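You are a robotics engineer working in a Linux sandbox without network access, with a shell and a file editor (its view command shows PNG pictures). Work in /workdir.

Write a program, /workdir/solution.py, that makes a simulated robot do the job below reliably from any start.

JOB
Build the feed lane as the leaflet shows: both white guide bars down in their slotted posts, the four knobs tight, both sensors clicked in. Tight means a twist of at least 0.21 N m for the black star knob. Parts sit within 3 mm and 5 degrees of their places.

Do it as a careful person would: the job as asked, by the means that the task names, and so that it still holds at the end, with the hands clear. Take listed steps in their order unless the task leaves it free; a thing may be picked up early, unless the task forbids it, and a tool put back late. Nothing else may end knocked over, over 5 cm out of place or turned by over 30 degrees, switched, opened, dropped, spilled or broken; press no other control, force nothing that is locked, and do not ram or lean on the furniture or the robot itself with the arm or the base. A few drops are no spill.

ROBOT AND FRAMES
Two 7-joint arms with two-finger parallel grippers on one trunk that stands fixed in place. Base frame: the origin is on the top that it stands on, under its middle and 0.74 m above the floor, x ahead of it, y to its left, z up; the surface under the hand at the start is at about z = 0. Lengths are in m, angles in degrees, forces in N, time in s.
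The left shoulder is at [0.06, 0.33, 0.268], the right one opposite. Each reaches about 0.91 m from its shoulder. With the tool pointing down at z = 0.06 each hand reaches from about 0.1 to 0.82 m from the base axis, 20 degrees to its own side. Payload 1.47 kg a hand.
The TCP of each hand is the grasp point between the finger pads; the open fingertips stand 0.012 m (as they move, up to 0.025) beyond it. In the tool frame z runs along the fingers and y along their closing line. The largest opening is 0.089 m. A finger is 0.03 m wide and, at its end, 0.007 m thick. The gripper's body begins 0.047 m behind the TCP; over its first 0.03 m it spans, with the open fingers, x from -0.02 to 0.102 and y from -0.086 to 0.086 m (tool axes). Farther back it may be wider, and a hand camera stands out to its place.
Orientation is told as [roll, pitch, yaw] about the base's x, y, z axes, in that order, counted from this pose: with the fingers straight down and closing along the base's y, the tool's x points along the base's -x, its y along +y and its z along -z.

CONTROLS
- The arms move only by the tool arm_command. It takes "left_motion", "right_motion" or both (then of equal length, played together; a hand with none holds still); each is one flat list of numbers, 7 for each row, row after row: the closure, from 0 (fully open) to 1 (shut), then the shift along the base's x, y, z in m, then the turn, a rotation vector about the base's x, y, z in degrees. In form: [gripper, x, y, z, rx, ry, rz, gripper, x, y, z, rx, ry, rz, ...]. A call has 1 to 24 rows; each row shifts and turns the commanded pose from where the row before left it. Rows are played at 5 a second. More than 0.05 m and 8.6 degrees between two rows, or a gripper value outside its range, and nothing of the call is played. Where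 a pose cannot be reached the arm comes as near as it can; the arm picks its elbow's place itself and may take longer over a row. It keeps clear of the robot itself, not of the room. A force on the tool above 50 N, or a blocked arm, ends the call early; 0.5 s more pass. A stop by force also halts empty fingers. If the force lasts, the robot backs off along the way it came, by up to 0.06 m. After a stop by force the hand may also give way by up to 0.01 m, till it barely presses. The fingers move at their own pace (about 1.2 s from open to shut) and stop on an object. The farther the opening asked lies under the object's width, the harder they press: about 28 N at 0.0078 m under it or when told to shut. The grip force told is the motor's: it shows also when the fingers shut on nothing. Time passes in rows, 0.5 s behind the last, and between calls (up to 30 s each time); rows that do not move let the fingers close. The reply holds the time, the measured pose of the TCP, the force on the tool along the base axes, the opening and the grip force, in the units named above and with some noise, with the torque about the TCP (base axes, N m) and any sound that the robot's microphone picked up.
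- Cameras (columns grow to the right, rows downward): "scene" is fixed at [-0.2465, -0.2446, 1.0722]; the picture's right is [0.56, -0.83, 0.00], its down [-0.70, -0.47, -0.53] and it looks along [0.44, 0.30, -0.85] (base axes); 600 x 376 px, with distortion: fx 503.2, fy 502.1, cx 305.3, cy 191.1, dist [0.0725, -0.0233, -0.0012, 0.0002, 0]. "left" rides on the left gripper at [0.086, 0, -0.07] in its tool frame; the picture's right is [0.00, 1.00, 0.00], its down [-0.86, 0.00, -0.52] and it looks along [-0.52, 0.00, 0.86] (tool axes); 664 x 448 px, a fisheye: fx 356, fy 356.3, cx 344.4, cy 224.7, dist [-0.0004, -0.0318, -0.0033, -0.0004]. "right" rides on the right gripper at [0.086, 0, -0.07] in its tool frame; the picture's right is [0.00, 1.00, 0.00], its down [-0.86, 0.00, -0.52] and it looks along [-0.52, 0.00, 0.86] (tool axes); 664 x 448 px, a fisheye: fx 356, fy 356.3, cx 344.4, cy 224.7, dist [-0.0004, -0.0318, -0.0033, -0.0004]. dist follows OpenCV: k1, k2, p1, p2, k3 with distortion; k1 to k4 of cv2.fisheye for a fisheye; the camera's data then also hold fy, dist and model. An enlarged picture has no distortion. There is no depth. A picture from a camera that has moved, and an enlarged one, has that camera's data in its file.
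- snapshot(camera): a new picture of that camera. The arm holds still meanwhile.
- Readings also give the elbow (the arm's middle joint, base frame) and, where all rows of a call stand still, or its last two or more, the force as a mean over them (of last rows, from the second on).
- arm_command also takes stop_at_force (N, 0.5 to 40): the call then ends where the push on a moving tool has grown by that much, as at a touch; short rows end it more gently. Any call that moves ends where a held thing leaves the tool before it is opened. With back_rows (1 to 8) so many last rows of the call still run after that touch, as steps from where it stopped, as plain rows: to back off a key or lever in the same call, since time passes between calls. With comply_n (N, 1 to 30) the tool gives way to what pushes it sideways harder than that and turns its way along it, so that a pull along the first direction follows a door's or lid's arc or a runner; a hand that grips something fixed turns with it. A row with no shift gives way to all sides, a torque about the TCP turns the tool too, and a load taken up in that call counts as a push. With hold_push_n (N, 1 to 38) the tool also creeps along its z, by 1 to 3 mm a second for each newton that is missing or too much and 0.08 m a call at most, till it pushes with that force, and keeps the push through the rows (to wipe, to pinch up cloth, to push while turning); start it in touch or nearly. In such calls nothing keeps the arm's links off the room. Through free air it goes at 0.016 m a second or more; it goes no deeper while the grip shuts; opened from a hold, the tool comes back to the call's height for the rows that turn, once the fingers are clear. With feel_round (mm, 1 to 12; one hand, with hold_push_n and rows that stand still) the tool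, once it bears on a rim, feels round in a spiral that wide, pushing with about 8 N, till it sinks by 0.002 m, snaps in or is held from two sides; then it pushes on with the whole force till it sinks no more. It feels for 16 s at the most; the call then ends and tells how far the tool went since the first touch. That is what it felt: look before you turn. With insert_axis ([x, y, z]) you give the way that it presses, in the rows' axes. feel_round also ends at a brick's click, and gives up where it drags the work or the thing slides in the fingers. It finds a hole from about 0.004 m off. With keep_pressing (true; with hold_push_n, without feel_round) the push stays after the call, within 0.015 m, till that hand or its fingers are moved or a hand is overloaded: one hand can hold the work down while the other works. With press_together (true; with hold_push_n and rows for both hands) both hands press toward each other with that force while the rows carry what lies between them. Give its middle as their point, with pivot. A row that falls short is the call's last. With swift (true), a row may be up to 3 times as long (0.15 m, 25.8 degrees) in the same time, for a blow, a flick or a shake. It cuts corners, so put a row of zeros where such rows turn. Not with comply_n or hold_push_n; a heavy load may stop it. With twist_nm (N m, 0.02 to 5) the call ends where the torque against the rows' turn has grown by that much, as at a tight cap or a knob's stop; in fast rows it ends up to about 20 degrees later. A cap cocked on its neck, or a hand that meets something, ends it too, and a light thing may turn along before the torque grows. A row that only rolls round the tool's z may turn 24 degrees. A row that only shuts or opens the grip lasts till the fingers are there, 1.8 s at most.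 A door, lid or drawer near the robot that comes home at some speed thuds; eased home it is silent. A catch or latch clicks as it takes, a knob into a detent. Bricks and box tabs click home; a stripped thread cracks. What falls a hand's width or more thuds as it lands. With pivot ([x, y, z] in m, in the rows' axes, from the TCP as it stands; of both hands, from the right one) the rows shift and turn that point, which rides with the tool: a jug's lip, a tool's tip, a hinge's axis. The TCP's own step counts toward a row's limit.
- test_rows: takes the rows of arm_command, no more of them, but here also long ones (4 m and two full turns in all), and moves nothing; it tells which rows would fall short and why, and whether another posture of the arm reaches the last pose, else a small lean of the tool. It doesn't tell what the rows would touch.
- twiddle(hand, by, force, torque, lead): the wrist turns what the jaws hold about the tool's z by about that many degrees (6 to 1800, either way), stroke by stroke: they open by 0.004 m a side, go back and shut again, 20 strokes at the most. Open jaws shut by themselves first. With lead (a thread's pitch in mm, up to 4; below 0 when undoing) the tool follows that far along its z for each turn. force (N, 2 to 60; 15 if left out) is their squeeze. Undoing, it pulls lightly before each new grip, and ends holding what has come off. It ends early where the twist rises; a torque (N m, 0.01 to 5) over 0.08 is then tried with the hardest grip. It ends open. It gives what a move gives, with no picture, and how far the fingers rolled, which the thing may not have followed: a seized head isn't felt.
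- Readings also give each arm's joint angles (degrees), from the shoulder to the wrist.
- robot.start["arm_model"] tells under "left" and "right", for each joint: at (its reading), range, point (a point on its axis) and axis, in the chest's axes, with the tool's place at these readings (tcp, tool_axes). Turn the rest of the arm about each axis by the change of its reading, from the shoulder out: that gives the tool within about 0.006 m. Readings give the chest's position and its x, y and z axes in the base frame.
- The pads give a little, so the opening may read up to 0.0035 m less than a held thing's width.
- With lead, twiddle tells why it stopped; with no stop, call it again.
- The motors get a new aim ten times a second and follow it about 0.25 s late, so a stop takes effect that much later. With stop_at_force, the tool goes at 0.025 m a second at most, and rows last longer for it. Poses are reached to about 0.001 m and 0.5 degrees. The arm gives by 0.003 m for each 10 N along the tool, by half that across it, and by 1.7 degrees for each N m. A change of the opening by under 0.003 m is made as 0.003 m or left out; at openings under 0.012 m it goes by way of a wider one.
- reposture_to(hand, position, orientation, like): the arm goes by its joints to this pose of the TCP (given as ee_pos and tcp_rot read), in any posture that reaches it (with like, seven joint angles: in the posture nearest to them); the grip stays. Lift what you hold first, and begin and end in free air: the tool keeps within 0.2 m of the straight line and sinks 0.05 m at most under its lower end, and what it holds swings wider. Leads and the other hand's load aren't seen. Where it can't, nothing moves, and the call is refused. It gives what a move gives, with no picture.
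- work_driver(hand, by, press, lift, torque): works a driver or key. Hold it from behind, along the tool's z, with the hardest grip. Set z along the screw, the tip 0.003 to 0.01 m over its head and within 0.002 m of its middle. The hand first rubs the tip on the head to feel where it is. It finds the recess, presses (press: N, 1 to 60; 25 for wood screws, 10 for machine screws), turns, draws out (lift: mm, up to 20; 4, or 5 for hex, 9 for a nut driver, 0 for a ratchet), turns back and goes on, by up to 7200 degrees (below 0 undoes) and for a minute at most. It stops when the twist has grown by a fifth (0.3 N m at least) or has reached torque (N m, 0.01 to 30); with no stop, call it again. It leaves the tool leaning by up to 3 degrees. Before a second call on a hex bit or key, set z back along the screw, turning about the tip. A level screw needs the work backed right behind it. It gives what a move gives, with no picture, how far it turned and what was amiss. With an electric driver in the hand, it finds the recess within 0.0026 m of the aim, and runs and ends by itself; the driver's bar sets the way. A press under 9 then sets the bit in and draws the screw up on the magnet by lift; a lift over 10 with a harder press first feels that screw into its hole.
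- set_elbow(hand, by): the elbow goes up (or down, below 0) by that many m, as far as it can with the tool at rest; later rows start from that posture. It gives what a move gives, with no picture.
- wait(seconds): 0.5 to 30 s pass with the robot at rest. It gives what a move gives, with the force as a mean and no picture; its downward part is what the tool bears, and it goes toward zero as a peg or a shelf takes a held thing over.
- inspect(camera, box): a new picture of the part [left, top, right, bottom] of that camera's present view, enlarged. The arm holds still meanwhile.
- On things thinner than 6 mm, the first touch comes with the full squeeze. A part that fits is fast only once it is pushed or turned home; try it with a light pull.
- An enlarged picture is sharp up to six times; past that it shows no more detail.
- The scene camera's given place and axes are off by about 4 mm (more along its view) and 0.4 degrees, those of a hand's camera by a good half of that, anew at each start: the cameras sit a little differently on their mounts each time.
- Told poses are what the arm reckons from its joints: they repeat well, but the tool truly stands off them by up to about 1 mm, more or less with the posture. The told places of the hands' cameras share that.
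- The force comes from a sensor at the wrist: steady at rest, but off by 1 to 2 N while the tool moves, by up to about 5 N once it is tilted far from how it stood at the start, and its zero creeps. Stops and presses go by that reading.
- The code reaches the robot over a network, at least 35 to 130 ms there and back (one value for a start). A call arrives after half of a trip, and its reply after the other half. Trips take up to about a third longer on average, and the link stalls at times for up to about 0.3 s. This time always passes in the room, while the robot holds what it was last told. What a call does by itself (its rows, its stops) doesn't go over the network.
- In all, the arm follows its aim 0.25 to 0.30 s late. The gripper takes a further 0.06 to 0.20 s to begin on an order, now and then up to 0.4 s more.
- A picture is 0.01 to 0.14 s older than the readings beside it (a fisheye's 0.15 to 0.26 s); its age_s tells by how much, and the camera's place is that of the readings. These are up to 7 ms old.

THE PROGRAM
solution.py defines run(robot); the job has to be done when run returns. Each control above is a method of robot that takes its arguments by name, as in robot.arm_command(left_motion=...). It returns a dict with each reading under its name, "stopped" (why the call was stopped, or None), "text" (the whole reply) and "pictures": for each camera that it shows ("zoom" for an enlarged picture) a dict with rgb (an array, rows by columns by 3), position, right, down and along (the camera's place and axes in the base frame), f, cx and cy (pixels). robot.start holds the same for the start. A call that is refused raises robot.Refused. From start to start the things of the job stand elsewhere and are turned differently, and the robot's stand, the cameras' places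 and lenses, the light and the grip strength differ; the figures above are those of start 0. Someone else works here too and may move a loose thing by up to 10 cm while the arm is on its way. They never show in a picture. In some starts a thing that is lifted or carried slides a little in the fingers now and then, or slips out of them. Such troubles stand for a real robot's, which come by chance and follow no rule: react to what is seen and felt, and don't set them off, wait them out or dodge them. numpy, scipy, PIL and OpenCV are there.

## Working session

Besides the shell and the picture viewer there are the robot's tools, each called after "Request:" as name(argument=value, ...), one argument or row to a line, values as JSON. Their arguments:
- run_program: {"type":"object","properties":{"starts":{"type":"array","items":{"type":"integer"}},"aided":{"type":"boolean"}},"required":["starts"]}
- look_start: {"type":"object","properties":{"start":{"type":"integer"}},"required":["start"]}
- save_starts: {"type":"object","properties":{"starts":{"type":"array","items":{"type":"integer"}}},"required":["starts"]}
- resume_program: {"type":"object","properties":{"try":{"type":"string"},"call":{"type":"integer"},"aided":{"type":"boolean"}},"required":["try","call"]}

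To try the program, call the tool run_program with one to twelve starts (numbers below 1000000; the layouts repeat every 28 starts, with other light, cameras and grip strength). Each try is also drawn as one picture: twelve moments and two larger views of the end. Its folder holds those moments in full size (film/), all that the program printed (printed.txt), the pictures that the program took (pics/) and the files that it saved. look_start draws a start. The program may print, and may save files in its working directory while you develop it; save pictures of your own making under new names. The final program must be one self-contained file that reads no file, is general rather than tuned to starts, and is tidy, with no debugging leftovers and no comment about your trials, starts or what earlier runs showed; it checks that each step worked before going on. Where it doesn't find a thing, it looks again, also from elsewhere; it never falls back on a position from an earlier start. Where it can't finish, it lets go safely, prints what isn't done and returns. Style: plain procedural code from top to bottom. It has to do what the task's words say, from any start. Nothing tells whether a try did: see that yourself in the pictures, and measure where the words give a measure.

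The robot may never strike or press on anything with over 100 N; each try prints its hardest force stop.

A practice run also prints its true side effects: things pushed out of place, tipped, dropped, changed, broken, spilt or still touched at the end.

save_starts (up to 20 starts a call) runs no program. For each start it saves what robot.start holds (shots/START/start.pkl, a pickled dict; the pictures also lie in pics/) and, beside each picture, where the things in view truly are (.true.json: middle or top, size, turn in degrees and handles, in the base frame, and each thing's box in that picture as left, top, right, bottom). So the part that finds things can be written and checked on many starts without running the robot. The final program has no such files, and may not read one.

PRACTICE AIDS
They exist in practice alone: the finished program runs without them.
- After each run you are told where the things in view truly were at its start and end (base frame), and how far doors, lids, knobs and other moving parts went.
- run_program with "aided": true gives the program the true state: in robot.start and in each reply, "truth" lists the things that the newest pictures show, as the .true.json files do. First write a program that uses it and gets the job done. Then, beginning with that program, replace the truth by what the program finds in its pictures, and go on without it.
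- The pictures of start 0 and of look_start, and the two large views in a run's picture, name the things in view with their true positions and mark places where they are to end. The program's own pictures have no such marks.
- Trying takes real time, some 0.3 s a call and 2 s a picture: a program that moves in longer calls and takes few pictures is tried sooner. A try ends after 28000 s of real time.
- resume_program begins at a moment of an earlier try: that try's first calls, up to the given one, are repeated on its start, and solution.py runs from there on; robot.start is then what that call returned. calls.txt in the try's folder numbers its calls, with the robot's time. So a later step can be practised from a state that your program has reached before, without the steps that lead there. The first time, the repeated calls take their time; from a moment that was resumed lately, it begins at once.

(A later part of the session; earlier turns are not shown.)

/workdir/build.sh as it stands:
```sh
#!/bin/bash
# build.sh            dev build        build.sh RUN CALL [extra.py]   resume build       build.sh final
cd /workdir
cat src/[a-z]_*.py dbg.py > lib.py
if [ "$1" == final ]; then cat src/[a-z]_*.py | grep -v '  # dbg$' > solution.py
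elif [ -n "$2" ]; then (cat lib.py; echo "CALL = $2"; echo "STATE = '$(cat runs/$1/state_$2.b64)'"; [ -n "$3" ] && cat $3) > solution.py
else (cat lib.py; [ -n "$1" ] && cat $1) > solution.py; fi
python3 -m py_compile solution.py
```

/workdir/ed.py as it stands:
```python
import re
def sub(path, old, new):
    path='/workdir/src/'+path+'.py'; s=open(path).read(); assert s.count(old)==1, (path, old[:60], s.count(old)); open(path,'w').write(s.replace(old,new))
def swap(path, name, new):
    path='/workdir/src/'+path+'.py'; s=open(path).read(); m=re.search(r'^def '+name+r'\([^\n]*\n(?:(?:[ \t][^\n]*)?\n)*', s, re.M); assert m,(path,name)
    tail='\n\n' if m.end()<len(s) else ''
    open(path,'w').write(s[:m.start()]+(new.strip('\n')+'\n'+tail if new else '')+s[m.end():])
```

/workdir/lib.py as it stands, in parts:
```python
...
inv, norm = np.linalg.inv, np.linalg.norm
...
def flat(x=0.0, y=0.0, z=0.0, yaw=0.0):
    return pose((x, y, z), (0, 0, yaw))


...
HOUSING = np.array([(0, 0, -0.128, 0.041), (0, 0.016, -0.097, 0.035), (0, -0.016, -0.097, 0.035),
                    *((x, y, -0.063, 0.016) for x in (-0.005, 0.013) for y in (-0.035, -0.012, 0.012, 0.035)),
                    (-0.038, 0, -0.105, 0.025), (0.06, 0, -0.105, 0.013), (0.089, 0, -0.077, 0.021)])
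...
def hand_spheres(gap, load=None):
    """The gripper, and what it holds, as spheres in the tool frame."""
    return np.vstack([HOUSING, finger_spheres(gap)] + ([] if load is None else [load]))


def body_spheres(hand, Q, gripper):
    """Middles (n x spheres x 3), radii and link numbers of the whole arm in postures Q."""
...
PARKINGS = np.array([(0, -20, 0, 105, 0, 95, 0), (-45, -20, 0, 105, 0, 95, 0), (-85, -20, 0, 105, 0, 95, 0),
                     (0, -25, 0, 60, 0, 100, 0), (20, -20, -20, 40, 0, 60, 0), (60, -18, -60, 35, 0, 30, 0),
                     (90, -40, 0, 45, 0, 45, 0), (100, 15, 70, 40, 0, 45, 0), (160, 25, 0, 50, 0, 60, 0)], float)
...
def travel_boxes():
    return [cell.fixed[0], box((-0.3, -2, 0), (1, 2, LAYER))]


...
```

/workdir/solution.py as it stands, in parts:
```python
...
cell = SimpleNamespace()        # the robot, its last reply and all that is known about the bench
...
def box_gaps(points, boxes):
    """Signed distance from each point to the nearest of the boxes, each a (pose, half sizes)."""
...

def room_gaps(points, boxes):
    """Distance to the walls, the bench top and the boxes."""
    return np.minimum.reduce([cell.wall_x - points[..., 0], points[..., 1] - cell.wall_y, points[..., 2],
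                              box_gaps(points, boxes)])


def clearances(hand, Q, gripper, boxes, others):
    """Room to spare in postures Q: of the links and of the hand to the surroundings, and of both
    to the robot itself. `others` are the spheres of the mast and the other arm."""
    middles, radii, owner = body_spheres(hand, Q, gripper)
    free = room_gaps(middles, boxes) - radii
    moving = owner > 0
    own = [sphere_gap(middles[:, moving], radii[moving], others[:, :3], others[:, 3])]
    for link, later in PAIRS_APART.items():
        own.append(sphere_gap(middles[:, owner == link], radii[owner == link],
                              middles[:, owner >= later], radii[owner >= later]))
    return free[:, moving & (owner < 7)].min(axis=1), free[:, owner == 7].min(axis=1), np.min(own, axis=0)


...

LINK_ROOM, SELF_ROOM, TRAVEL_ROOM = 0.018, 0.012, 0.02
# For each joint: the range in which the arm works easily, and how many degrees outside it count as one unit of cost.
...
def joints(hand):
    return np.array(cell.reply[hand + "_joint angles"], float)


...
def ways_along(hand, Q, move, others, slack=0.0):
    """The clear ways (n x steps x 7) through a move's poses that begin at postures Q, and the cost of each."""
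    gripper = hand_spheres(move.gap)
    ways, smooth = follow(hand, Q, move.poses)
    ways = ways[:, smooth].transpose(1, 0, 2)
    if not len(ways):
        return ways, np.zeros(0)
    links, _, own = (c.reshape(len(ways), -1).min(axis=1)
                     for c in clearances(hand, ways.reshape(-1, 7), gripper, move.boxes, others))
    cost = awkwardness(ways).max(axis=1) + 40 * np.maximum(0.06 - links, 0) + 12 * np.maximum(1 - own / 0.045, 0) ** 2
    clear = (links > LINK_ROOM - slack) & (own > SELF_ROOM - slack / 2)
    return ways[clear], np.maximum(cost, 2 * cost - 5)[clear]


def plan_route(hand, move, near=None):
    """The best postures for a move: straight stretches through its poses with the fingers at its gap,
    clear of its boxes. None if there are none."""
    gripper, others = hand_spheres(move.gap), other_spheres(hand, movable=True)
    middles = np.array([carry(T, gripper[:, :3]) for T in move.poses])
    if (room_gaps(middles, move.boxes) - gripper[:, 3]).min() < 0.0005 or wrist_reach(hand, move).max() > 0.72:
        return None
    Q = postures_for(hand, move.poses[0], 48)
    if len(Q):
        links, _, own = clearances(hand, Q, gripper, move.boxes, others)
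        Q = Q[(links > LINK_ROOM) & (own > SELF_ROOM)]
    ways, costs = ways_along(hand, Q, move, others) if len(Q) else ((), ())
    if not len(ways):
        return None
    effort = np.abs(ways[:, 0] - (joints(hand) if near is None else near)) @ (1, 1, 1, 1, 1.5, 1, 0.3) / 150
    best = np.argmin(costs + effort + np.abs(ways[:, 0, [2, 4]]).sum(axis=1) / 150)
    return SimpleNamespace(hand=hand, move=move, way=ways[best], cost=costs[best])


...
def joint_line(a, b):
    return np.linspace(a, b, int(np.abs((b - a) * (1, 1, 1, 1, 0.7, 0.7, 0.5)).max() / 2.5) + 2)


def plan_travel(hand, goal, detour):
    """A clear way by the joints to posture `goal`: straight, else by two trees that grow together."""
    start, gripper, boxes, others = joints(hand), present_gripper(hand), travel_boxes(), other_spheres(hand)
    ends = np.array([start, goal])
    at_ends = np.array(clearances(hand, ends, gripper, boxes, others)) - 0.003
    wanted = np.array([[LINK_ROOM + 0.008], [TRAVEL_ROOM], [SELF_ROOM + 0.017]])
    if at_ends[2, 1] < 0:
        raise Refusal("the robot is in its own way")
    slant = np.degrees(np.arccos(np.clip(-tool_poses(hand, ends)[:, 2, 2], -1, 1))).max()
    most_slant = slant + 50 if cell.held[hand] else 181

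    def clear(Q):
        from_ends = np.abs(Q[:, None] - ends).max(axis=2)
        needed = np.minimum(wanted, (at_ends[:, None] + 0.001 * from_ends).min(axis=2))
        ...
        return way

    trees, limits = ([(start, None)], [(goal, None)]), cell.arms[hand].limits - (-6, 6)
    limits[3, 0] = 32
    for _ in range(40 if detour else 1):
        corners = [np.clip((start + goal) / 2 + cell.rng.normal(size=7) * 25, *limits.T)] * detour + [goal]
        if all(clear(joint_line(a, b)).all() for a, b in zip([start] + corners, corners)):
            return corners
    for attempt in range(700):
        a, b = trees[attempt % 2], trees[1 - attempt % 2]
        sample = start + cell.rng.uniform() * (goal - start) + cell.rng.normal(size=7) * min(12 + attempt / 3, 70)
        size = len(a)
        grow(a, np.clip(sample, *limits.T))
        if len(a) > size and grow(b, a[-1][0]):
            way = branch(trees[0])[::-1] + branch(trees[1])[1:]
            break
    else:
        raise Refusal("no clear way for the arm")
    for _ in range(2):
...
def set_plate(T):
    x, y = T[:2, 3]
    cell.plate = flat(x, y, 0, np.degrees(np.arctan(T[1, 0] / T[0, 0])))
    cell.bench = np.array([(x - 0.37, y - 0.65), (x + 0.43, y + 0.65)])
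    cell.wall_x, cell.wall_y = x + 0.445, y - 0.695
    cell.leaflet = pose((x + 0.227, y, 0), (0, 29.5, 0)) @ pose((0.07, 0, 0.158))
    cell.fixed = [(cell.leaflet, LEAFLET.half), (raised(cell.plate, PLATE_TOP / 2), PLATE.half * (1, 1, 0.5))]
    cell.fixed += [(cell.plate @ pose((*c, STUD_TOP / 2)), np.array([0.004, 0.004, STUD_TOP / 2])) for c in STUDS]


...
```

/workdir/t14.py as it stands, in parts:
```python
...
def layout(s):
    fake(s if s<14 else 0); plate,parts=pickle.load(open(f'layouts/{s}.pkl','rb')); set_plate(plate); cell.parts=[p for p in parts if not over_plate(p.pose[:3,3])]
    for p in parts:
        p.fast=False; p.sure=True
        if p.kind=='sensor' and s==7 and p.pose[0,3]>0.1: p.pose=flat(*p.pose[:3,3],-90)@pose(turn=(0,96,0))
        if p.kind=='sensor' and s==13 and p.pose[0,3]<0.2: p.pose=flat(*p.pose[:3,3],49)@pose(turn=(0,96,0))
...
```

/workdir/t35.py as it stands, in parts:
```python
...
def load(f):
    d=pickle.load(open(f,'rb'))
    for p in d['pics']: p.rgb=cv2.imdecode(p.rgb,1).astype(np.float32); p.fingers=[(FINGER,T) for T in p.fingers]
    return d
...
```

View /tmp/m.png

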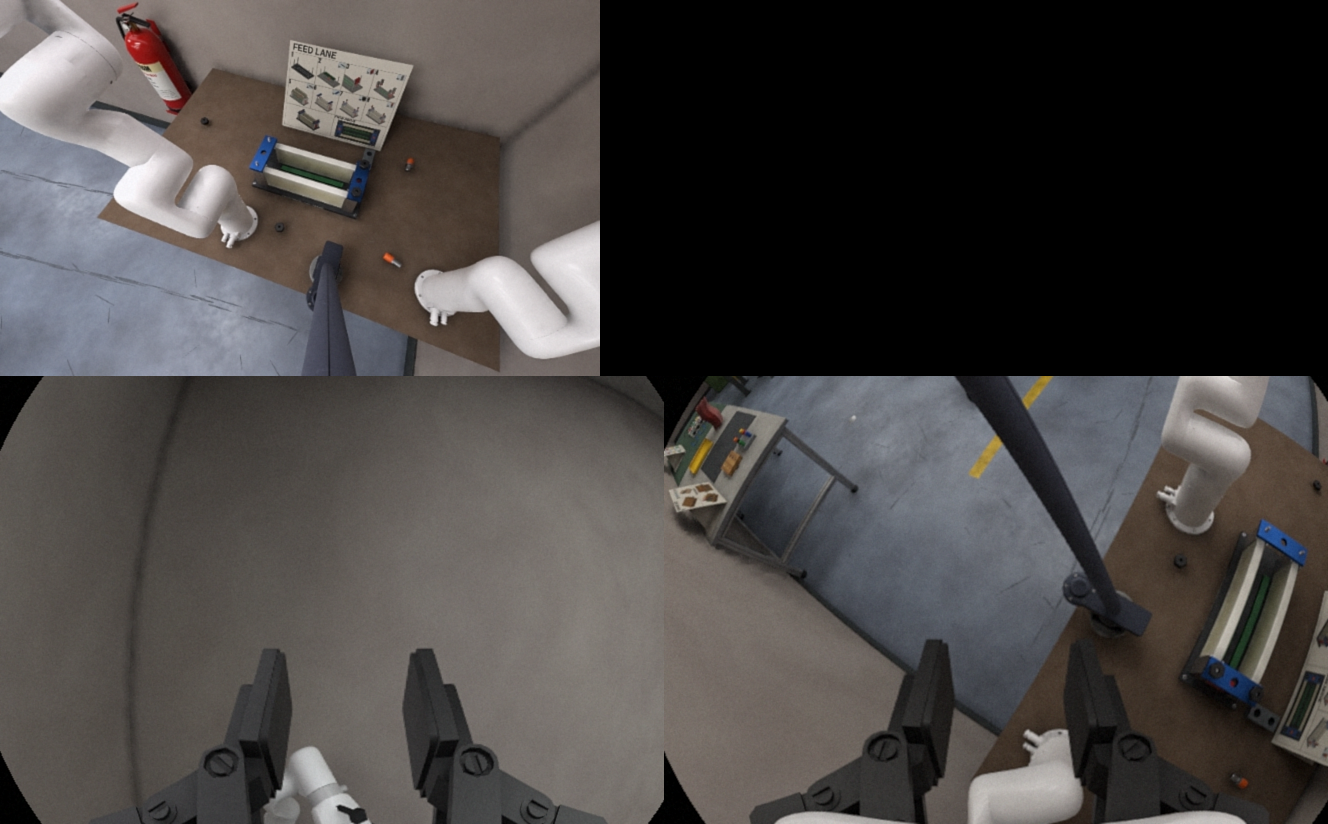

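```bash
cd /workdir; cat > t97.py <<'EOF'
from t14 import *
import glob,re
layout(23)
plates={s:pickle.load(open(f'layouts/{s}.pkl','rb'))[0][:2,3] for s in range(28)}
print(sorted({round(float(p[1]),2) for p in plates.values()}), [ (s,round(float(p[1]),2)) for s,p in plates.items()])
G=hand_spheres(.04); dev=[]; rows=[]
def wall(Q,wy):
    m,r,o=body_spheres('right',np.atleast_2d(Q),G); k=(o>0)&(o<7); g=(m[:,k,1]-r[k]-wy); return g.min(1), o[k][g.argmin(1)]
for f in sorted(glob.glob('runs/0[23]*/calls.pkl')):
    run=int(f[5:8]); s=int(re.search(r'start(\d+)',f)[1])
    if run<26: continue
    wy=plates[s%28][1]-.695; c=pickle.load(open(f,'rb')); prev=None
    for n,name,k,r in c:
        if 'right_joint angles' not in r: continue
        q=np.array(r['right_joint angles'])
        if name=='reposture_to':
            h=k['hand']; qa=np.array(r[h+'_joint angles']); like=np.array(k['like'])
            m=body_spheres(h,np.array([qa,like]),HOUSING)[0]; e=norm(m[0]-m[1],axis=1).max(); dev.append(e)
            if h=='right' and prev is not None:
                line=np.linspace(prev,q,20); g,l=wall(line,wy); gl=wall(np.linspace(prev,like,20),wy)[0]
                rows.append((g.min(),gl.min(),wall(q,wy)[0][0],wall(like,wy)[0][0],e,l[g.argmin()],run,s,n,*line[g.argmin()][:4]))
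        elif name=='arm_command':
            g,l=wall(q,wy); rows.append((g[0],np.nan,g[0],np.nan,0,l[0],run,s,n,*q[:4]))
        prev=q
dev=np.array(dev); print(len(dev),'dev pct',np.percentile(dev,[50,75,90,95,99,99.7,100]).round(4))
rows=np.array(rows); rows=rows[np.argsort(rows[:,0])]
np.set_printoptions(precision=3,suppress=True,linewidth=200)
seen=set()
for r in rows[:400]:
    key=(r[6],r[7],r[8]//15)
    if key not in seen and len(seen)<24: seen.add(key); print(r)
EOF
OMP_NUM_THREADS=1 timeout 500 python3 t97.py
```

```text
[-0.25, -0.2, -0.15, -0.05, 0.0, 0.05, 0.15, 0.2] [(0, 0.2), (1, -0.15), (2, -0.2), (3, 0.2), (4, -0.25), (5, -0.15), (6, -0.25), (7, -0.25), (8, -0.2), (9, 0.05), (10, 0.05), (11, -0.15), (12, -0.05), (13, -0.15), (14, -0.25), (15, -0.25), (16, 0.15), (17, 0.05), (18, -0.25), (19, 0.15), (20, 0.0), (21, 0.15), (22, 0.15), (23, 0.15), (24, -0.05), (25, -0.2), (26, 0.05), (27, 0.15)]Traceback (most recent call last):
  File "/workdir/t97.py", line 17, in <module>
    h=k['hand']; qa=np.array(r[h+'_joint angles']); like=np.array(k['like'])
                                                                  ~^^^^^^^^
KeyError: 'like'
```

```bash
cd /workdir; sed -i "s/if name=='reposture_to':/if name=='reposture_to' and 'like' in k:/" t97.py; OMP_NUM_THREADS=1 timeout 500 python3 t97.py | tail -n +2
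```

```text
8606 dev pct [0.003 0.005 0.008 0.012 0.02  0.041 0.372]
[  -0.001    0.066   -0.001    0.066    0.264    4.      32.     100.    1825.      64.4    -36.6     -9.2     76.6  ]
[  0.025   0.025   0.033   0.035   0.007   3.     32.    105.    534.     92.663 -34.521  23.558  87.311]
[  0.025   0.026   0.071   0.077   0.005   4.     28.     56.    320.     16.868 -34.589   8.911 138.911]
[   0.026    0.026    0.11     0.109    0.003    4.      32.     103.    1080.     140.7    -48.1      2.      67.2  ]
[   0.026    0.029    0.026    0.029    0.004    4.      32.     103.    1079.     140.7    -48.1      2.      67.2  ]
[  0.026   0.025   0.048   0.046   0.003   4.     32.    103.    946.     47.368 -44.563  20.437 107.274]
[   0.026    0.025    0.055    0.054    0.011    6.      32.     103.    1018.     -84.258  -64.889  -16.137  141.463]
[   0.026    0.028    0.032    0.034    0.002    4.      32.     103.    1059.      50.7    -43.816   21.632  139.737]
[  0.027   0.026   0.041   0.039   0.003   4.     30.     84.    329.     20.274 -13.632 -15.805 132.042]
[  0.027   0.027   0.029   0.028   0.001   4.     30.     84.    342.     22.716 -35.868  17.889 134.721]
[   0.027    0.029    0.042    0.044    0.015    3.      32.     105.    1626.     118.395  -38.768   -5.142  148.405]
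[   0.027    0.029    0.057    0.063    0.007    4.      32.     103.    1496.      37.479  -42.626    8.511  125.505]
[   0.028    0.027    0.039    0.038    0.003    4.      32.     103.    1537.      40.147  -38.095    1.637  136.358]
[  0.028   0.028   0.066   0.065   0.002   4.     30.     72.    503.     54.253 -36.095   3.105 122.116]
[   0.028    0.026    0.056    0.053    0.004    4.      32.     100.    1219.      34.305  -35.342   -9.074  117.563]
[   0.028    0.029    0.042    0.043    0.007    4.      32.     103.    1295.      62.389  -32.395   -7.095  101.589]
[  0.029   0.029   0.033   0.035   0.014   2.     30.     84.     42.    162.7   -27.6    -3.7    53.8  ]
[   0.029    0.029    0.031    0.031    0.001    4.      32.     103.    1316.      39.453  -41.505    9.311  111.521]
[  0.029   0.029   0.029   0.029   0.002   4.     30.     72.    951.     54.6   -32.2    -6.5    90.7  ]
[  0.029   0.029   0.03    0.029   0.001   4.     28.     56.    332.     17.516 -37.595  15.605 133.947]
[  0.03    0.03    0.033   0.035   0.015   2.     32.    112.     42.    164.8   -27.4    -5.3    53.1  ]
[  0.03    0.027   0.04    0.037   0.004   4.     32.    105.    591.     45.853 -36.468   3.1   125.937]
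[  0.03    0.03    0.032   0.032   0.002   4.     30.     84.    867.     35.5   -20.811   0.911  87.221]
[   0.03     0.029    0.05     0.045    0.007    4.      32.     103.    1578.      39.042  -44.589   16.147  145.416]
```

```bash
cd /workdir; grep -n "clearances(" src/*.py | cut -c1-170; cat > /tmp/e.py <<'EOF'
import sys; sys.path.insert(0,'/workdir')
from ed import *
swap('b_arm','room_gaps','''
def wall_gaps(points):
    return np.minimum(cell.wall_x - points[..., 0], points[..., 1] - cell.wall_y)


def room_gaps(points, boxes):
    """Distance to the walls, the bench top and the boxes."""
    return np.minimum.reduce([wall_gaps(points), points[..., 2], box_gaps(points, boxes)])
''')
sub('b_arm','''    """Room to spare in postures Q: of the links and of the hand to the surroundings, and of both
    to the robot itself. `others` are the spheres of the mast and the other arm."""''',
'''    """Room to spare in postures Q: of the links and of the hand to the surroundings, and of both
    to the robot itself and to the walls. `others` are the spheres of the mast and the other arm."""''')
sub('b_arm','''    return free[:, moving & (owner < 7)].min(axis=1), free[:, owner == 7].min(axis=1), np.min(own, axis=0)''',
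'''    return (free[:, moving & (owner < 7)].min(axis=1), free[:, owner == 7].min(axis=1), np.min(own, axis=0),
            (wall_gaps(middles) - radii)[:, moving].min(axis=1))''')
sub('c_move','''    links, _, own = (c.reshape(len(ways), -1).min(axis=1)
                     for c in clearances(''','''    links, _, own, _ = (c.reshape(len(ways), -1).min(axis=1)
                        for c in clearances(''')
sub('c_move','''        links, _, own = clearances(hand, Q,''','''        links, _, own, _ = clearances(hand, Q,''')
sub('c_move','''LINK_ROOM, SELF_ROOM, TRAVEL_ROOM = 0.018, 0.012, 0.02''','''LINK_ROOM, SELF_ROOM, TRAVEL_ROOM, WALL_ROOM = 0.018, 0.012, 0.02, 0.045''')
sub('c_move','''[SELF_ROOM + 0.017]])''','''[SELF_ROOM + 0.017], [WALL_ROOM]])''')
sub('c_move','''    for attempt in range(700):
''','''    for attempt in range(700):
        wanted[3] = WALL_ROOM if attempt < 350 else WALL_ROOM - 0.015
''')
sub('f_find','''x + 0.445, y - 0.695''','''x + 0.445, y - 0.683''')
EOF
python3 /tmp/e.py; ./build.sh; cp solution.py /tmp/dev.py; ./build.sh final
cat > t98.py <<'EOF'
from t14 import *
import glob,re,sys
layout(23)
plates={s:pickle.load(open(f'layouts/{s}.pkl','rb'))[0] for s in range(28)}
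cases=[]
for f in sorted(glob.glob('runs/03[0-2]*/calls.pkl')):
    s=int(re.search(r'start(\d+)',f)[1])
    if plates[s%28][1,3]<.04: continue
    c=pickle.load(open(f,'rb')); prev=None; cur=None
    for n,name,k,r in c:
        if name=='reposture_to' and k['hand']=='right' and 'like' in k and prev is not None and n>40:
            cur=[s,cur[1] if cur else prev,np.array(r['right_joint angles'])]
        elif cur: cases.append(cur); cur=None
        if 'right_joint angles' in r: prev=r
print(len(cases))
old=sys.argv[1]=='old'
if old: lib.WALL_ROOM=-1
res=[]
for s,r,goal in cases:
    set_plate(plates[s%28]); wy=cell.wall_y-.012
    if old: cell.wall_y=wy
    cell.reply=r; t0=time.process_time()
    def wl(Q):
        m,rr,o=body_spheres('right',np.atleast_2d(Q),HOUSING); k=(o>0)&(o<7); return (m[:,k,1]-rr[k]-wy).min()
    try:
        way=plan_travel('right',goal,False); Q=np.vstack([joint_line(a,b) for a,b in zip([joints('right')]+way,way)])
        res.append((1,time.process_time()-t0,wl(Q),min(wl(joints('right')),wl(goal)),len(way)))
    except Refusal as e:
        print(s,e,joints('right'),goal); res.append((0,time.process_time()-t0,np.nan,np.nan,0))
res=np.array(res); print(sys.argv[1],'ok',res[:,0].mean(),'time',res[:,1].mean(),res[:,1].max(),'legs',res[:,4].mean())
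print('way',np.nanpercentile(res[:,2],[0,1,3,10,25]).round(3),'ends',np.nanpercentile(res[:,3],[0,1,3,10,25]).round(3))
EOF
(OMP_NUM_THREADS=1 timeout 400 python3 t98.py old > o1.txt 2>&1 & OMP_NUM_THREADS=1 timeout 400 python3 t98.py new > o2.txt 2>&1; wait); tail -n 12 o1.txt o2.txt
```

```text
src/b_arm.py:187:def clearances(hand, Q, gripper, boxes, others):
src/c_move.py:134:                     for c in clearances(hand, ways.reshape(-1, 7), gripper, move.boxes, others))
src/c_move.py:149:        links, _, own = clearances(hand, Q, gripper, move.boxes, others)
src/c_move.py:171:    at_ends = np.array(clearances(hand, ends, gripper, boxes, others)) - 0.003
src/c_move.py:182:        return (np.array(clearances(hand, Q, gripper, boxes, others)) >= needed).all(axis=0) & upright
src/c_move.py:282:    spare = np.min(clearances(idle, Q[1:], present_gripper(idle), travel_boxes(), other_spheres(idle)), axis=0)
==> o1.txt <==
1173
old ok 1.0 time 0.059875453526853986 2.4206896900000032 legs 1.1372549019607843
way [0.026 0.029 0.036 0.044 0.063] ends [0.03  0.037 0.039 0.047 0.066]

==> o2.txt <==
1173
84 no clear way for the arm [157.9  24.9   3.5  50.   -2.   60.  -24.5] [ 14.3  -7.1  -0.5  94.7  -0.1  92.4 140.1]
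new ok 0.9991474850809889 time 0.07812381465984651 5.092732230999999 legs 1.2352941176470589
way [0.03  0.037 0.039 0.047 0.064] ends [0.03  0.037 0.039 0.047 0.066]
```

```bash
cd /workdir; cat > t99.py <<'EOF'
from t14 import *
import sys
layout(0)
G=hand_spheres(.04)
for y in (.2,.15):
    set_plate(flat(.235,y,0,0)); print(y,[round(float(np.min(clearances('right',P[None],G,travel_boxes(),cell.mast))),3) for P in PARKINGS])
set_plate(flat(.235,.2,0,0))
for left in (PARKINGS[0],PARKINGS[2]):
  cell.reply=dict(cell.reply); cell.reply['right_joint angles']=[157.9,24.9,3.5,50,-2,60,-24.5]; cell.reply['left_joint angles']=list(left); cell.reply['right_finger_gap']=.0888
  for goal in ([14.3,-7.1,-.5,94.7,-.1,92.4,140.1],[50,-20,0,110,0,90,0],[85,-10,0,120,0,70,0]):
    ok=[];t0=time.process_time()
    for k in range(6):
        try: ok.append(len(plan_travel('right',np.array(goal,float),False)))
        except Refusal as e: ok.append(0)
    print(goal,ok,round((time.process_time()-t0)/6,1))
EOF
(OMP_NUM_THREADS=1 timeout 250 python3 t99.py > o1.txt 2>&1; OMP_NUM_THREADS=1 timeout 200 python3 t14.py 3 >> o1.txt 2>&1) & (OMP_NUM_THREADS=1 timeout 400 python3 t14.py 0 27 > o2.txt 2>&1); wait; cat o1.txt o2.txt
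```

```text
0.2 [0.036, -0.185, -0.315, 0.036, -0.013, -0.129, -0.124, -0.027, 0.034]
0.15 [0.06, -0.135, -0.265, 0.06, 0.037, -0.079, -0.074, -0.027, 0.06]
[14.3, -7.1, -0.5, 94.7, -0.1, 92.4, 140.1] [3, 3, 3, 3, 4, 3] 3.0
[50, -20, 0, 110, 0, 90, 0] [3, 4, 3, 4, 3, 0] 2.9
[85, -10, 0, 120, 0, 70, 0] [5, 5, 4, 0, 5, 4] 3.4
[14.3, -7.1, -0.5, 94.7, -0.1, 92.4, 140.1] [3, 3, 0, 4, 3, 3] 3.7
[50, -20, 0, 110, 0, 90, 0] [3, 3, 3, 3, 4, 3] 3.4
[85, -10, 0, 120, 0, 70, 0] [4, 0, 7, 0, 0, 5] 3.6
3 stL stL blL [7]poL poL poL15 poL30 [6]baL baL15 brR brL15 knL+l knR+l knL+l[7] knL+l[6] seL36+l (seL>0.39,0.12)[4] seL35+l*2 
0 stR stL blL AHEAD knob (baR>0.34,-0.07)AHEAD knob (poR>0.39,0.11)AHEAD knob (knR15*8>0.39,0.20)[156]poR*2 poL poL30 poL [8]baR baL15 brR brL15 knR+r knL+r (knL15*3>0.39,0.22)[27] knL+l[7] knL+l[5] seR36+r seL36+l*2 
27 stL stL blL*2 [8]poR poR*3 poL15 poL15 [8]baL baL brL brL knR+r knR+r knL+l[11] (knL30>0.45,0.11) knL+l seR35+l (seR>0.30,-0.13)[4] seL45+r 
```

```bash
cd /workdir; cat > /tmp/e.py <<'EOF'
import sys; sys.path.insert(0,'/workdir')
from ed import *
sub('c_move','''    for attempt in range(700):
        wanted[3] = WALL_ROOM if attempt < 350 else WALL_ROOM - 0.015
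''','''    for attempt in range(1600):
        wanted[3] = WALL_ROOM if attempt < 300 else WALL_ROOM - 0.015
''')
EOF
python3 /tmp/e.py; ./build.sh; sed -i 's/range(6)/range(8)/' t99.py; OMP_NUM_THREADS=1 timeout 280 python3 t99.py | tail -6; ./build.sh final; awk 'length>120' solution.py | wc -l
```

```text
[14.3, -7.1, -0.5, 94.7, -0.1, 92.4, 140.1] [3, 3, 3, 3, 3, 4, 3, 3] 4.1
[50, -20, 0, 110, 0, 90, 0] [4, 3, 3, 3, 3, 4, 3, 3] 4.4
[85, -10, 0, 120, 0, 70, 0] [5, 5, 4, 4, 3, 5, 4, 5] 4.0
[14.3, -7.1, -0.5, 94.7, -0.1, 92.4, 140.1] [3, 3, 3, 5, 3, 3, 4, 4] 4.7
[50, -20, 0, 110, 0, 90, 0] [6, 5, 3, 3, 4, 4, 3, 3] 4.7
[85, -10, 0, 120, 0, 70, 0] [4, 4, 6, 4, 5, 4, 4, 5] 4.1
0
```

```bash
cd /workdir; grep -c dbg solution.py; cp solution.py bak/final_37.py; rm -rf bak/src_37; cp -r src bak/src_37; diff bak/final_34.py solution.py
```

```text
0
250a251,254
> def wall_gaps(points):
>     return np.minimum(cell.wall_x - points[..., 0], points[..., 1] - cell.wall_y)
> 
> 
253,254c257
<     return np.minimum.reduce([cell.wall_x - points[..., 0], points[..., 1] - cell.wall_y, points[..., 2],
<                               box_gaps(points, boxes)])
---
>     return np.minimum.reduce([wall_gaps(points), points[..., 2], box_gaps(points, boxes)])
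259c262
<     to the robot itself. `others` are the spheres of the mast and the other arm."""
---
>     to the robot itself and to the walls. `others` are the spheres of the mast and the other arm."""
267c270,271
<     return free[:, moving & (owner < 7)].min(axis=1), free[:, owner == 7].min(axis=1), np.min(own, axis=0)
---
>     return (free[:, moving & (owner < 7)].min(axis=1), free[:, owner == 7].min(axis=1), np.min(own, axis=0),
>             (wall_gaps(middles) - radii)[:, moving].min(axis=1))
272c276
< LINK_ROOM, SELF_ROOM, TRAVEL_ROOM = 0.018, 0.012, 0.02
---
> LINK_ROOM, SELF_ROOM, TRAVEL_ROOM, WALL_ROOM = 0.018, 0.012, 0.02, 0.045
398,399c402,403
<     links, _, own = (c.reshape(len(ways), -1).min(axis=1)
<                      for c in clearances(hand, ways.reshape(-1, 7), gripper, move.boxes, others))
---
>     links, _, own, _ = (c.reshape(len(ways), -1).min(axis=1)
>                         for c in clearances(hand, ways.reshape(-1, 7), gripper, move.boxes, others))
414c418
<         links, _, own = clearances(hand, Q, gripper, move.boxes, others)
---
>         links, _, own, _ = clearances(hand, Q, gripper, move.boxes, others)
437c441
<     wanted = np.array([[LINK_ROOM + 0.008], [TRAVEL_ROOM], [SELF_ROOM + 0.017]])
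---
>     wanted = np.array([[LINK_ROOM + 0.008], [TRAVEL_ROOM], [SELF_ROOM + 0.017], [WALL_ROOM]])
470c474,475
<     for attempt in range(700):
---
>     for attempt in range(1600):
>         wanted[3] = WALL_ROOM if attempt < 300 else WALL_ROOM - 0.015
1075c1080
<     cell.wall_x, cell.wall_y = x + 0.445, y - 0.695
---
>     cell.wall_x, cell.wall_y = x + 0.445, y - 0.683
```

Request:
run_program(
  starts=[196,171,184,187,189,190,191,167,165,166,169,199],
)

```text
start 196: the program ran to its end; ended at 2424 s after 1149 calls; force stops 0; side effects: none; picture: runs/037_start196/film.png
truly, at the start (base frame, m): green slide strip middle [0.367, 0.18, 0.008], turned -90.0 degrees; white guide bar middle [0.233, 0.433, 0.05], turned 2.0 degrees; blue bridge middle [0.428, 0.612, 0.006], turned 104.0 degrees; green slide strip middle [0.417, 0.207, 0.008], turned -85.0 degrees; white guide bar middle [0.269, -0.054, 0.05], turned -8.0 degrees; blue bridge middle [0.494, -0.204, 0.006], turned 174.0 degrees; slotted post middle [0.112, 0.492, 0.052], turned -124.0 degrees; slotted post middle [0.395, 0.532, 0.052], turned -27.0 degrees; slotted post middle [0.264, -0.287, 0.052], turned -108.0 degrees; slotted post middle [0.123, 0.104, 0.052], turned -118.0 degrees; red stop block middle [0.293, 0.515, 0.028], turned 156.0 degrees; orange sensor middle [0.098, -0.124, 0.013], turned -19.0 degrees; orange sensor middle [0.37, -0.177, 0.013], turned -68.0 degrees; black star knob middle [0.015, 0.475, 0.012], turned 2.0 degrees; black star knob middle [0.216, 0.593, 0.012], turned -120.0 degrees; black star knob middle [0.093, 0.027, 0.012], turned 155.0 degrees
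truly, at the end (base frame, m): green slide strip middle [0.214, 0.199, 0.019], turned -90.0 degrees; white guide bar middle [0.286, 0.202, 0.066], turned -90.0 degrees; blue bridge middle [0.235, 0.367, 0.122], turned 90.0 degrees; green slide strip middle [0.255, 0.2, 0.019], turned -90.0 degrees; white guide bar middle [0.183, 0.201, 0.066], turned 90.0 degrees; blue bridge middle [0.235, 0.035, 0.122], turned 90.0 degrees; slotted post middle [0.183, 0.36, 0.063], turned 90.0 degrees; slotted post middle [0.286, 0.36, 0.063], turned 90.0 degrees; slotted post middle [0.183, 0.041, 0.063], turned -90.0 degrees; slotted post middle [0.287, 0.041, 0.063], turned -89.0 degrees; red stop block middle [0.235, 0.035, 0.039], turned 90.0 degrees; orange sensor middle [0.235, 0.367, 0.131], turned 96.0 degrees; orange sensor middle [0.235, 0.035, 0.131], turned 13.0 degrees; black star knob middle [0.287, 0.366, 0.14], turned -26.0 degrees; black star knob middle [0.183, 0.366, 0.14], turned -147.0 degrees; black star knob middle [0.183, 0.034, 0.14], turned 153.0 degrees
187 s: The right hand takes the strip at [0.366 0.178 0.008].
211 s: Trouble: stopped in row 8 (right hand): the held thing left the tool; the commanded pose is now the measured one.
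236 s: The left hand takes the strip at [0.367 0.18  0.008].
284 s: The strip is on its seat.
284 s: The left hand takes the strip at [0.418 0.204 0.008].
320 s: The strip is on its seat.
320 s: The left hand takes the block at [0.294 0.514 0.027].
356 s: The block is on its seat.
356 s: The right hand takes the bar at [ 0.268 -0.056  0.049].
433 s: The right hand takes the post at [0.123 0.103 0.052].
496 s: The right hand pushes the knob at [0.09  0.025 0.012].
566 s: The right hand takes the post at [ 0.264 -0.287  0.052].
630 s: The post is on its seat.
630 s: The left hand takes the post at [0.385 0.111 0.052].
708 s: The post is on its seat.
708 s: The left hand takes the post at [0.114 0.491 0.052].
765 s: The post is on its seat.
765 s: The left hand takes the post at [0.395 0.531 0.053].
813 s: The post is on its seat.
813 s: The right hand takes the bar at [ 0.34  -0.069  0.049].
870 s: The bar is on its seat.
870 s: The left hand takes the bar at [0.234 0.433 0.049].
918 s: The bar is on its seat.
918 s: The right hand takes the bridge at [ 0.491 -0.208  0.006].
957 s: The bridge is on its seat.
957 s: The left hand takes the bridge at [0.43  0.61  0.006].
997 s: The bridge is on its seat.
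997 s: The right hand takes the knob at [ 0.262 -0.124  0.012].
1035 s: The knob is on its seat.
1195 s: The left hand takes the knob at [0.014 0.475 0.012].
1247 s: Trouble: stopped (left hand): the held thing left the tool; the commanded pose is now the measured one.
1267 s: The left hand takes the knob at [0.215 0.593 0.012].
1303 s: The knob is on its seat.
1586 s: The right hand takes the knob at [0.068 0.066 0.012].
1637 s: The right hand takes the knob at [ 0.295 -0.084  0.012].
1670 s: The knob is on its seat.
1942 s: The left hand takes the knob at [-0.03   0.743  0.013].
1996 s: The left hand takes the knob at [0.385 0.214 0.014].
2047 s: The left hand takes the knob at [0.385 0.305 0.013].
2088 s: The knob is on its seat.
2250 s: The right hand takes the sensor at [ 0.37  -0.176  0.013].
2306 s: The sensor is on its seat.
2317 s: The left hand takes the sensor at [ 0.099 -0.123  0.013].
2385 s: The sensor is on its seat.
The feed lane is built.

start 171: the program ran to its end; ended at 1920 s after 901 calls; force stops 0; side effects: none; picture: runs/037_start171/film.png
truly, at the start (base frame, m): green slide strip middle [0.348, 0.19, 0.008], turned -97.0 degrees; white guide bar middle [0.226, 0.421, 0.05], turned -1.0 degrees; blue bridge middle [0.464, 0.499, 0.006], turned -110.0 degrees; green slide strip middle [0.409, 0.279, 0.008], turned -86.0 degrees; white guide bar middle [0.396, -0.052, 0.05], turned 1.0 degrees; blue bridge middle [0.42, -0.119, 0.006], turned -78.0 degrees; slotted post middle [0.077, 0.161, 0.052], turned -78.0 degrees; slotted post middle [0.279, 0.502, 0.052], turned -123.0 degrees; slotted post middle [0.206, -0.141, 0.052], turned 55.0 degrees; slotted post middle [0.079, -0.115, 0.052], turned 96.0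 degrees; red stop block middle [0.131, 0.551, 0.028], turned 153.0 degrees; orange sensor middle [0.417, 0.068, 0.013], turned -12.0 degrees; orange sensor middle [0.332, -0.285, 0.013], turned 136.0 degrees; black star knob middle [0.26, 0.563, 0.012], turned 93.0 degrees; black star knob middle [0.212, 0.704, 0.012], turned -167.0 degrees; black star knob middle [0.204, -0.227, 0.012], turned -121.0 degrees
truly, at the end (base frame, m): green slide strip middle [0.215, 0.2, 0.019], turned -90.0 degrees; white guide bar middle [0.287, 0.2, 0.066], turned -90.0 degrees; blue bridge middle [0.236, 0.366, 0.122], turned 90.0 degrees; green slide strip middle [0.255, 0.2, 0.019], turned -90.0 degrees; white guide bar middle [0.184, 0.199, 0.066], turned -90.0 degrees; blue bridge middle [0.236, 0.034, 0.122], turned -90.0 degrees; slotted post middle [0.183, 0.359, 0.063], turned 91.0 degrees; slotted post middle [0.287, 0.359, 0.063], turned 90.0 degrees; slotted post middle [0.183, 0.041, 0.063], turned -90.0 degrees; slotted post middle [0.287, 0.041, 0.063], turned -89.0 degrees; red stop block middle [0.235, 0.035, 0.039], turned 90.0 degrees; orange sensor middle [0.236, 0.366, 0.131], turned -80.0 degrees; orange sensor middle [0.236, 0.034, 0.131], turned -78.0 degrees; black star knob middle [0.183, 0.366, 0.14], turned 72.0 degrees; black star knob middle [0.287, 0.366, 0.14], turned 171.0 degrees; black star knob middle [0.183, 0.034, 0.14], turned -146.0 degrees
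217 s: The right hand takes the strip at [0.348 0.19  0.008].
231 s: Trouble: there is no room round the strip.
234 s: The right hand takes the strip at [0.347 0.19  0.007].
275 s: The strip is on its seat.
275 s: The left hand takes the strip at [0.409 0.278 0.008].
317 s: The strip is on its seat.
317 s: The left hand takes the block at [0.13  0.55  0.027].
356 s: The block is on its seat.
356 s: The left hand takes the post at [ 0.205 -0.142  0.052].
421 s: The post is on its seat.
421 s: The left hand takes the post at [ 0.078 -0.117  0.052].
512 s: The post is on its seat.
512 s: The left hand takes the post at [0.077 0.16  0.052].
591 s: The post is on its seat.
591 s: The left hand takes the post at [0.278 0.501 0.052].
635 s: The post is on its seat.
635 s: The right hand takes the bar at [ 0.39  -0.053  0.049].
698 s: The bar is on its seat.
698 s: The left hand takes the bar at [0.227 0.42  0.049].
746 s: The bar is on its seat.
746 s: The right hand takes the bridge at [ 0.42  -0.12   0.006].
782 s: The bridge is on its seat.
782 s: The left hand takes the bridge at [0.463 0.498 0.006].
819 s: The bridge is on its seat.
819 s: The left hand takes the knob at [ 0.202 -0.228  0.012].
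869 s: The knob is on its seat.
1031 s: The right hand takes the knob at [ 0.289 -0.146  0.012].
1084 s: The knob is on its seat.
1248 s: The left hand takes the knob at [0.259 0.563 0.012].
1288 s: The knob is on its seat.
1572 s: The left hand takes the knob at [0.211 0.703 0.012].
1609 s: The knob is on its seat.
1762 s: The left hand takes the sensor at [ 0.331 -0.285  0.013].
1819 s: The sensor is on its seat.
1830 s: The left hand takes the sensor at [0.417 0.068 0.013].
1866 s: The left hand takes the sensor at [0.385 0.124 0.013].
1902 s: The sensor is on its seat.
The feed lane is built.

start 184: the program ran to its end; ended at 2094 s after 937 calls; force stops 0; side effects: none; picture: runs/037_start184/film.png
truly, at the start (base frame, m): green slide strip middle [0.383, 0.146, 0.008], turned -87.0 degrees; white guide bar middle [0.316, 0.426, 0.05], turned 7.0 degrees; blue bridge middle [0.574, 0.472, 0.006], turned 147.0 degrees; green slide strip middle [0.45, 0.226, 0.008], turned -91.0 degrees; white guide bar middle [0.35, -0.105, 0.05], turned 0.0 degrees; blue bridge middle [0.309, -0.219, 0.006], turned -143.0 degrees; slotted post middle [0.152, 0.577, 0.052], turned -23.0 degrees; slotted post middle [0.171, 0.255, 0.052], turned -130.0 degrees; slotted post middle [0.132, 0.11, 0.052], turned 74.0 degrees; slotted post middle [0.113, 0.02, 0.052], turned 139.0 degrees; red stop block middle [0.267, 0.54, 0.028], turned 148.0 degrees; orange sensor middle [0.163, -0.043, 0.013], turned 17.0 degrees; orange sensor middle [0.556, -0.162, 0.013], turned 159.0 degrees; black star knob middle [0.046, 0.422, 0.012], turned 155.0 degrees; black star knob middle [0.263, 0.605, 0.012], turned -137.0 degrees; black star knob middle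 [0.507, -0.246, 0.012], turned -53.0 degrees
truly, at the end (base frame, m): green slide strip middle [0.265, 0.15, 0.019], turned -90.0 degrees; white guide bar middle [0.337, 0.15, 0.066], turned 90.0 degrees; blue bridge middle [0.286, 0.316, 0.122], turned 90.0 degrees; green slide strip middle [0.305, 0.15, 0.019], turned -90.0 degrees; white guide bar middle [0.233, 0.151, 0.066], turned 90.0 degrees; blue bridge middle [0.285, -0.015, 0.122], turned -90.0 degrees; slotted post middle [0.337, 0.309, 0.063], turned 90.0 degrees; slotted post middle [0.233, 0.309, 0.063], turned 90.0 degrees; slotted post middle [0.338, -0.009, 0.063], turned -90.0 degrees; slotted post middle [0.233, -0.009, 0.063], turned -90.0 degrees; red stop block middle [0.285, -0.015, 0.039], turned 90.0 degrees; orange sensor middle [0.286, 0.316, 0.131], turned -80.0 degrees; orange sensor middle [0.285, -0.015, 0.131], turned 84.0 degrees; black star knob middle [0.233, 0.316, 0.14], turned 132.0 degrees; black star knob middle [0.337, 0.316, 0.14], turned -162.0 degrees; black star knob middle [0.233, -0.016, 0.14], turned -86.0 degrees
155 s: The left hand takes the strip at [0.451 0.225 0.008].
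194 s: The strip is on its seat.
194 s: The left hand pushes the strip at [0.384 0.145 0.008].
246 s: The left hand takes the strip at [0.384 0.254 0.008].
287 s: The left hand takes the strip at [0.445 0.151 0.008].
329 s: The strip is on its seat.
329 s: The left hand takes the block at [0.268 0.54  0.027].
374 s: The block is on its seat.
374 s: The right hand takes the post at [0.114 0.02  0.052].
465 s: The post is on its seat.
465 s: The right hand takes the post at [0.132 0.109 0.052].
539 s: The post is on its seat.
539 s: The right hand takes the post at [0.172 0.255 0.052].
581 s: The left hand takes the post at [0.445 0.106 0.052].
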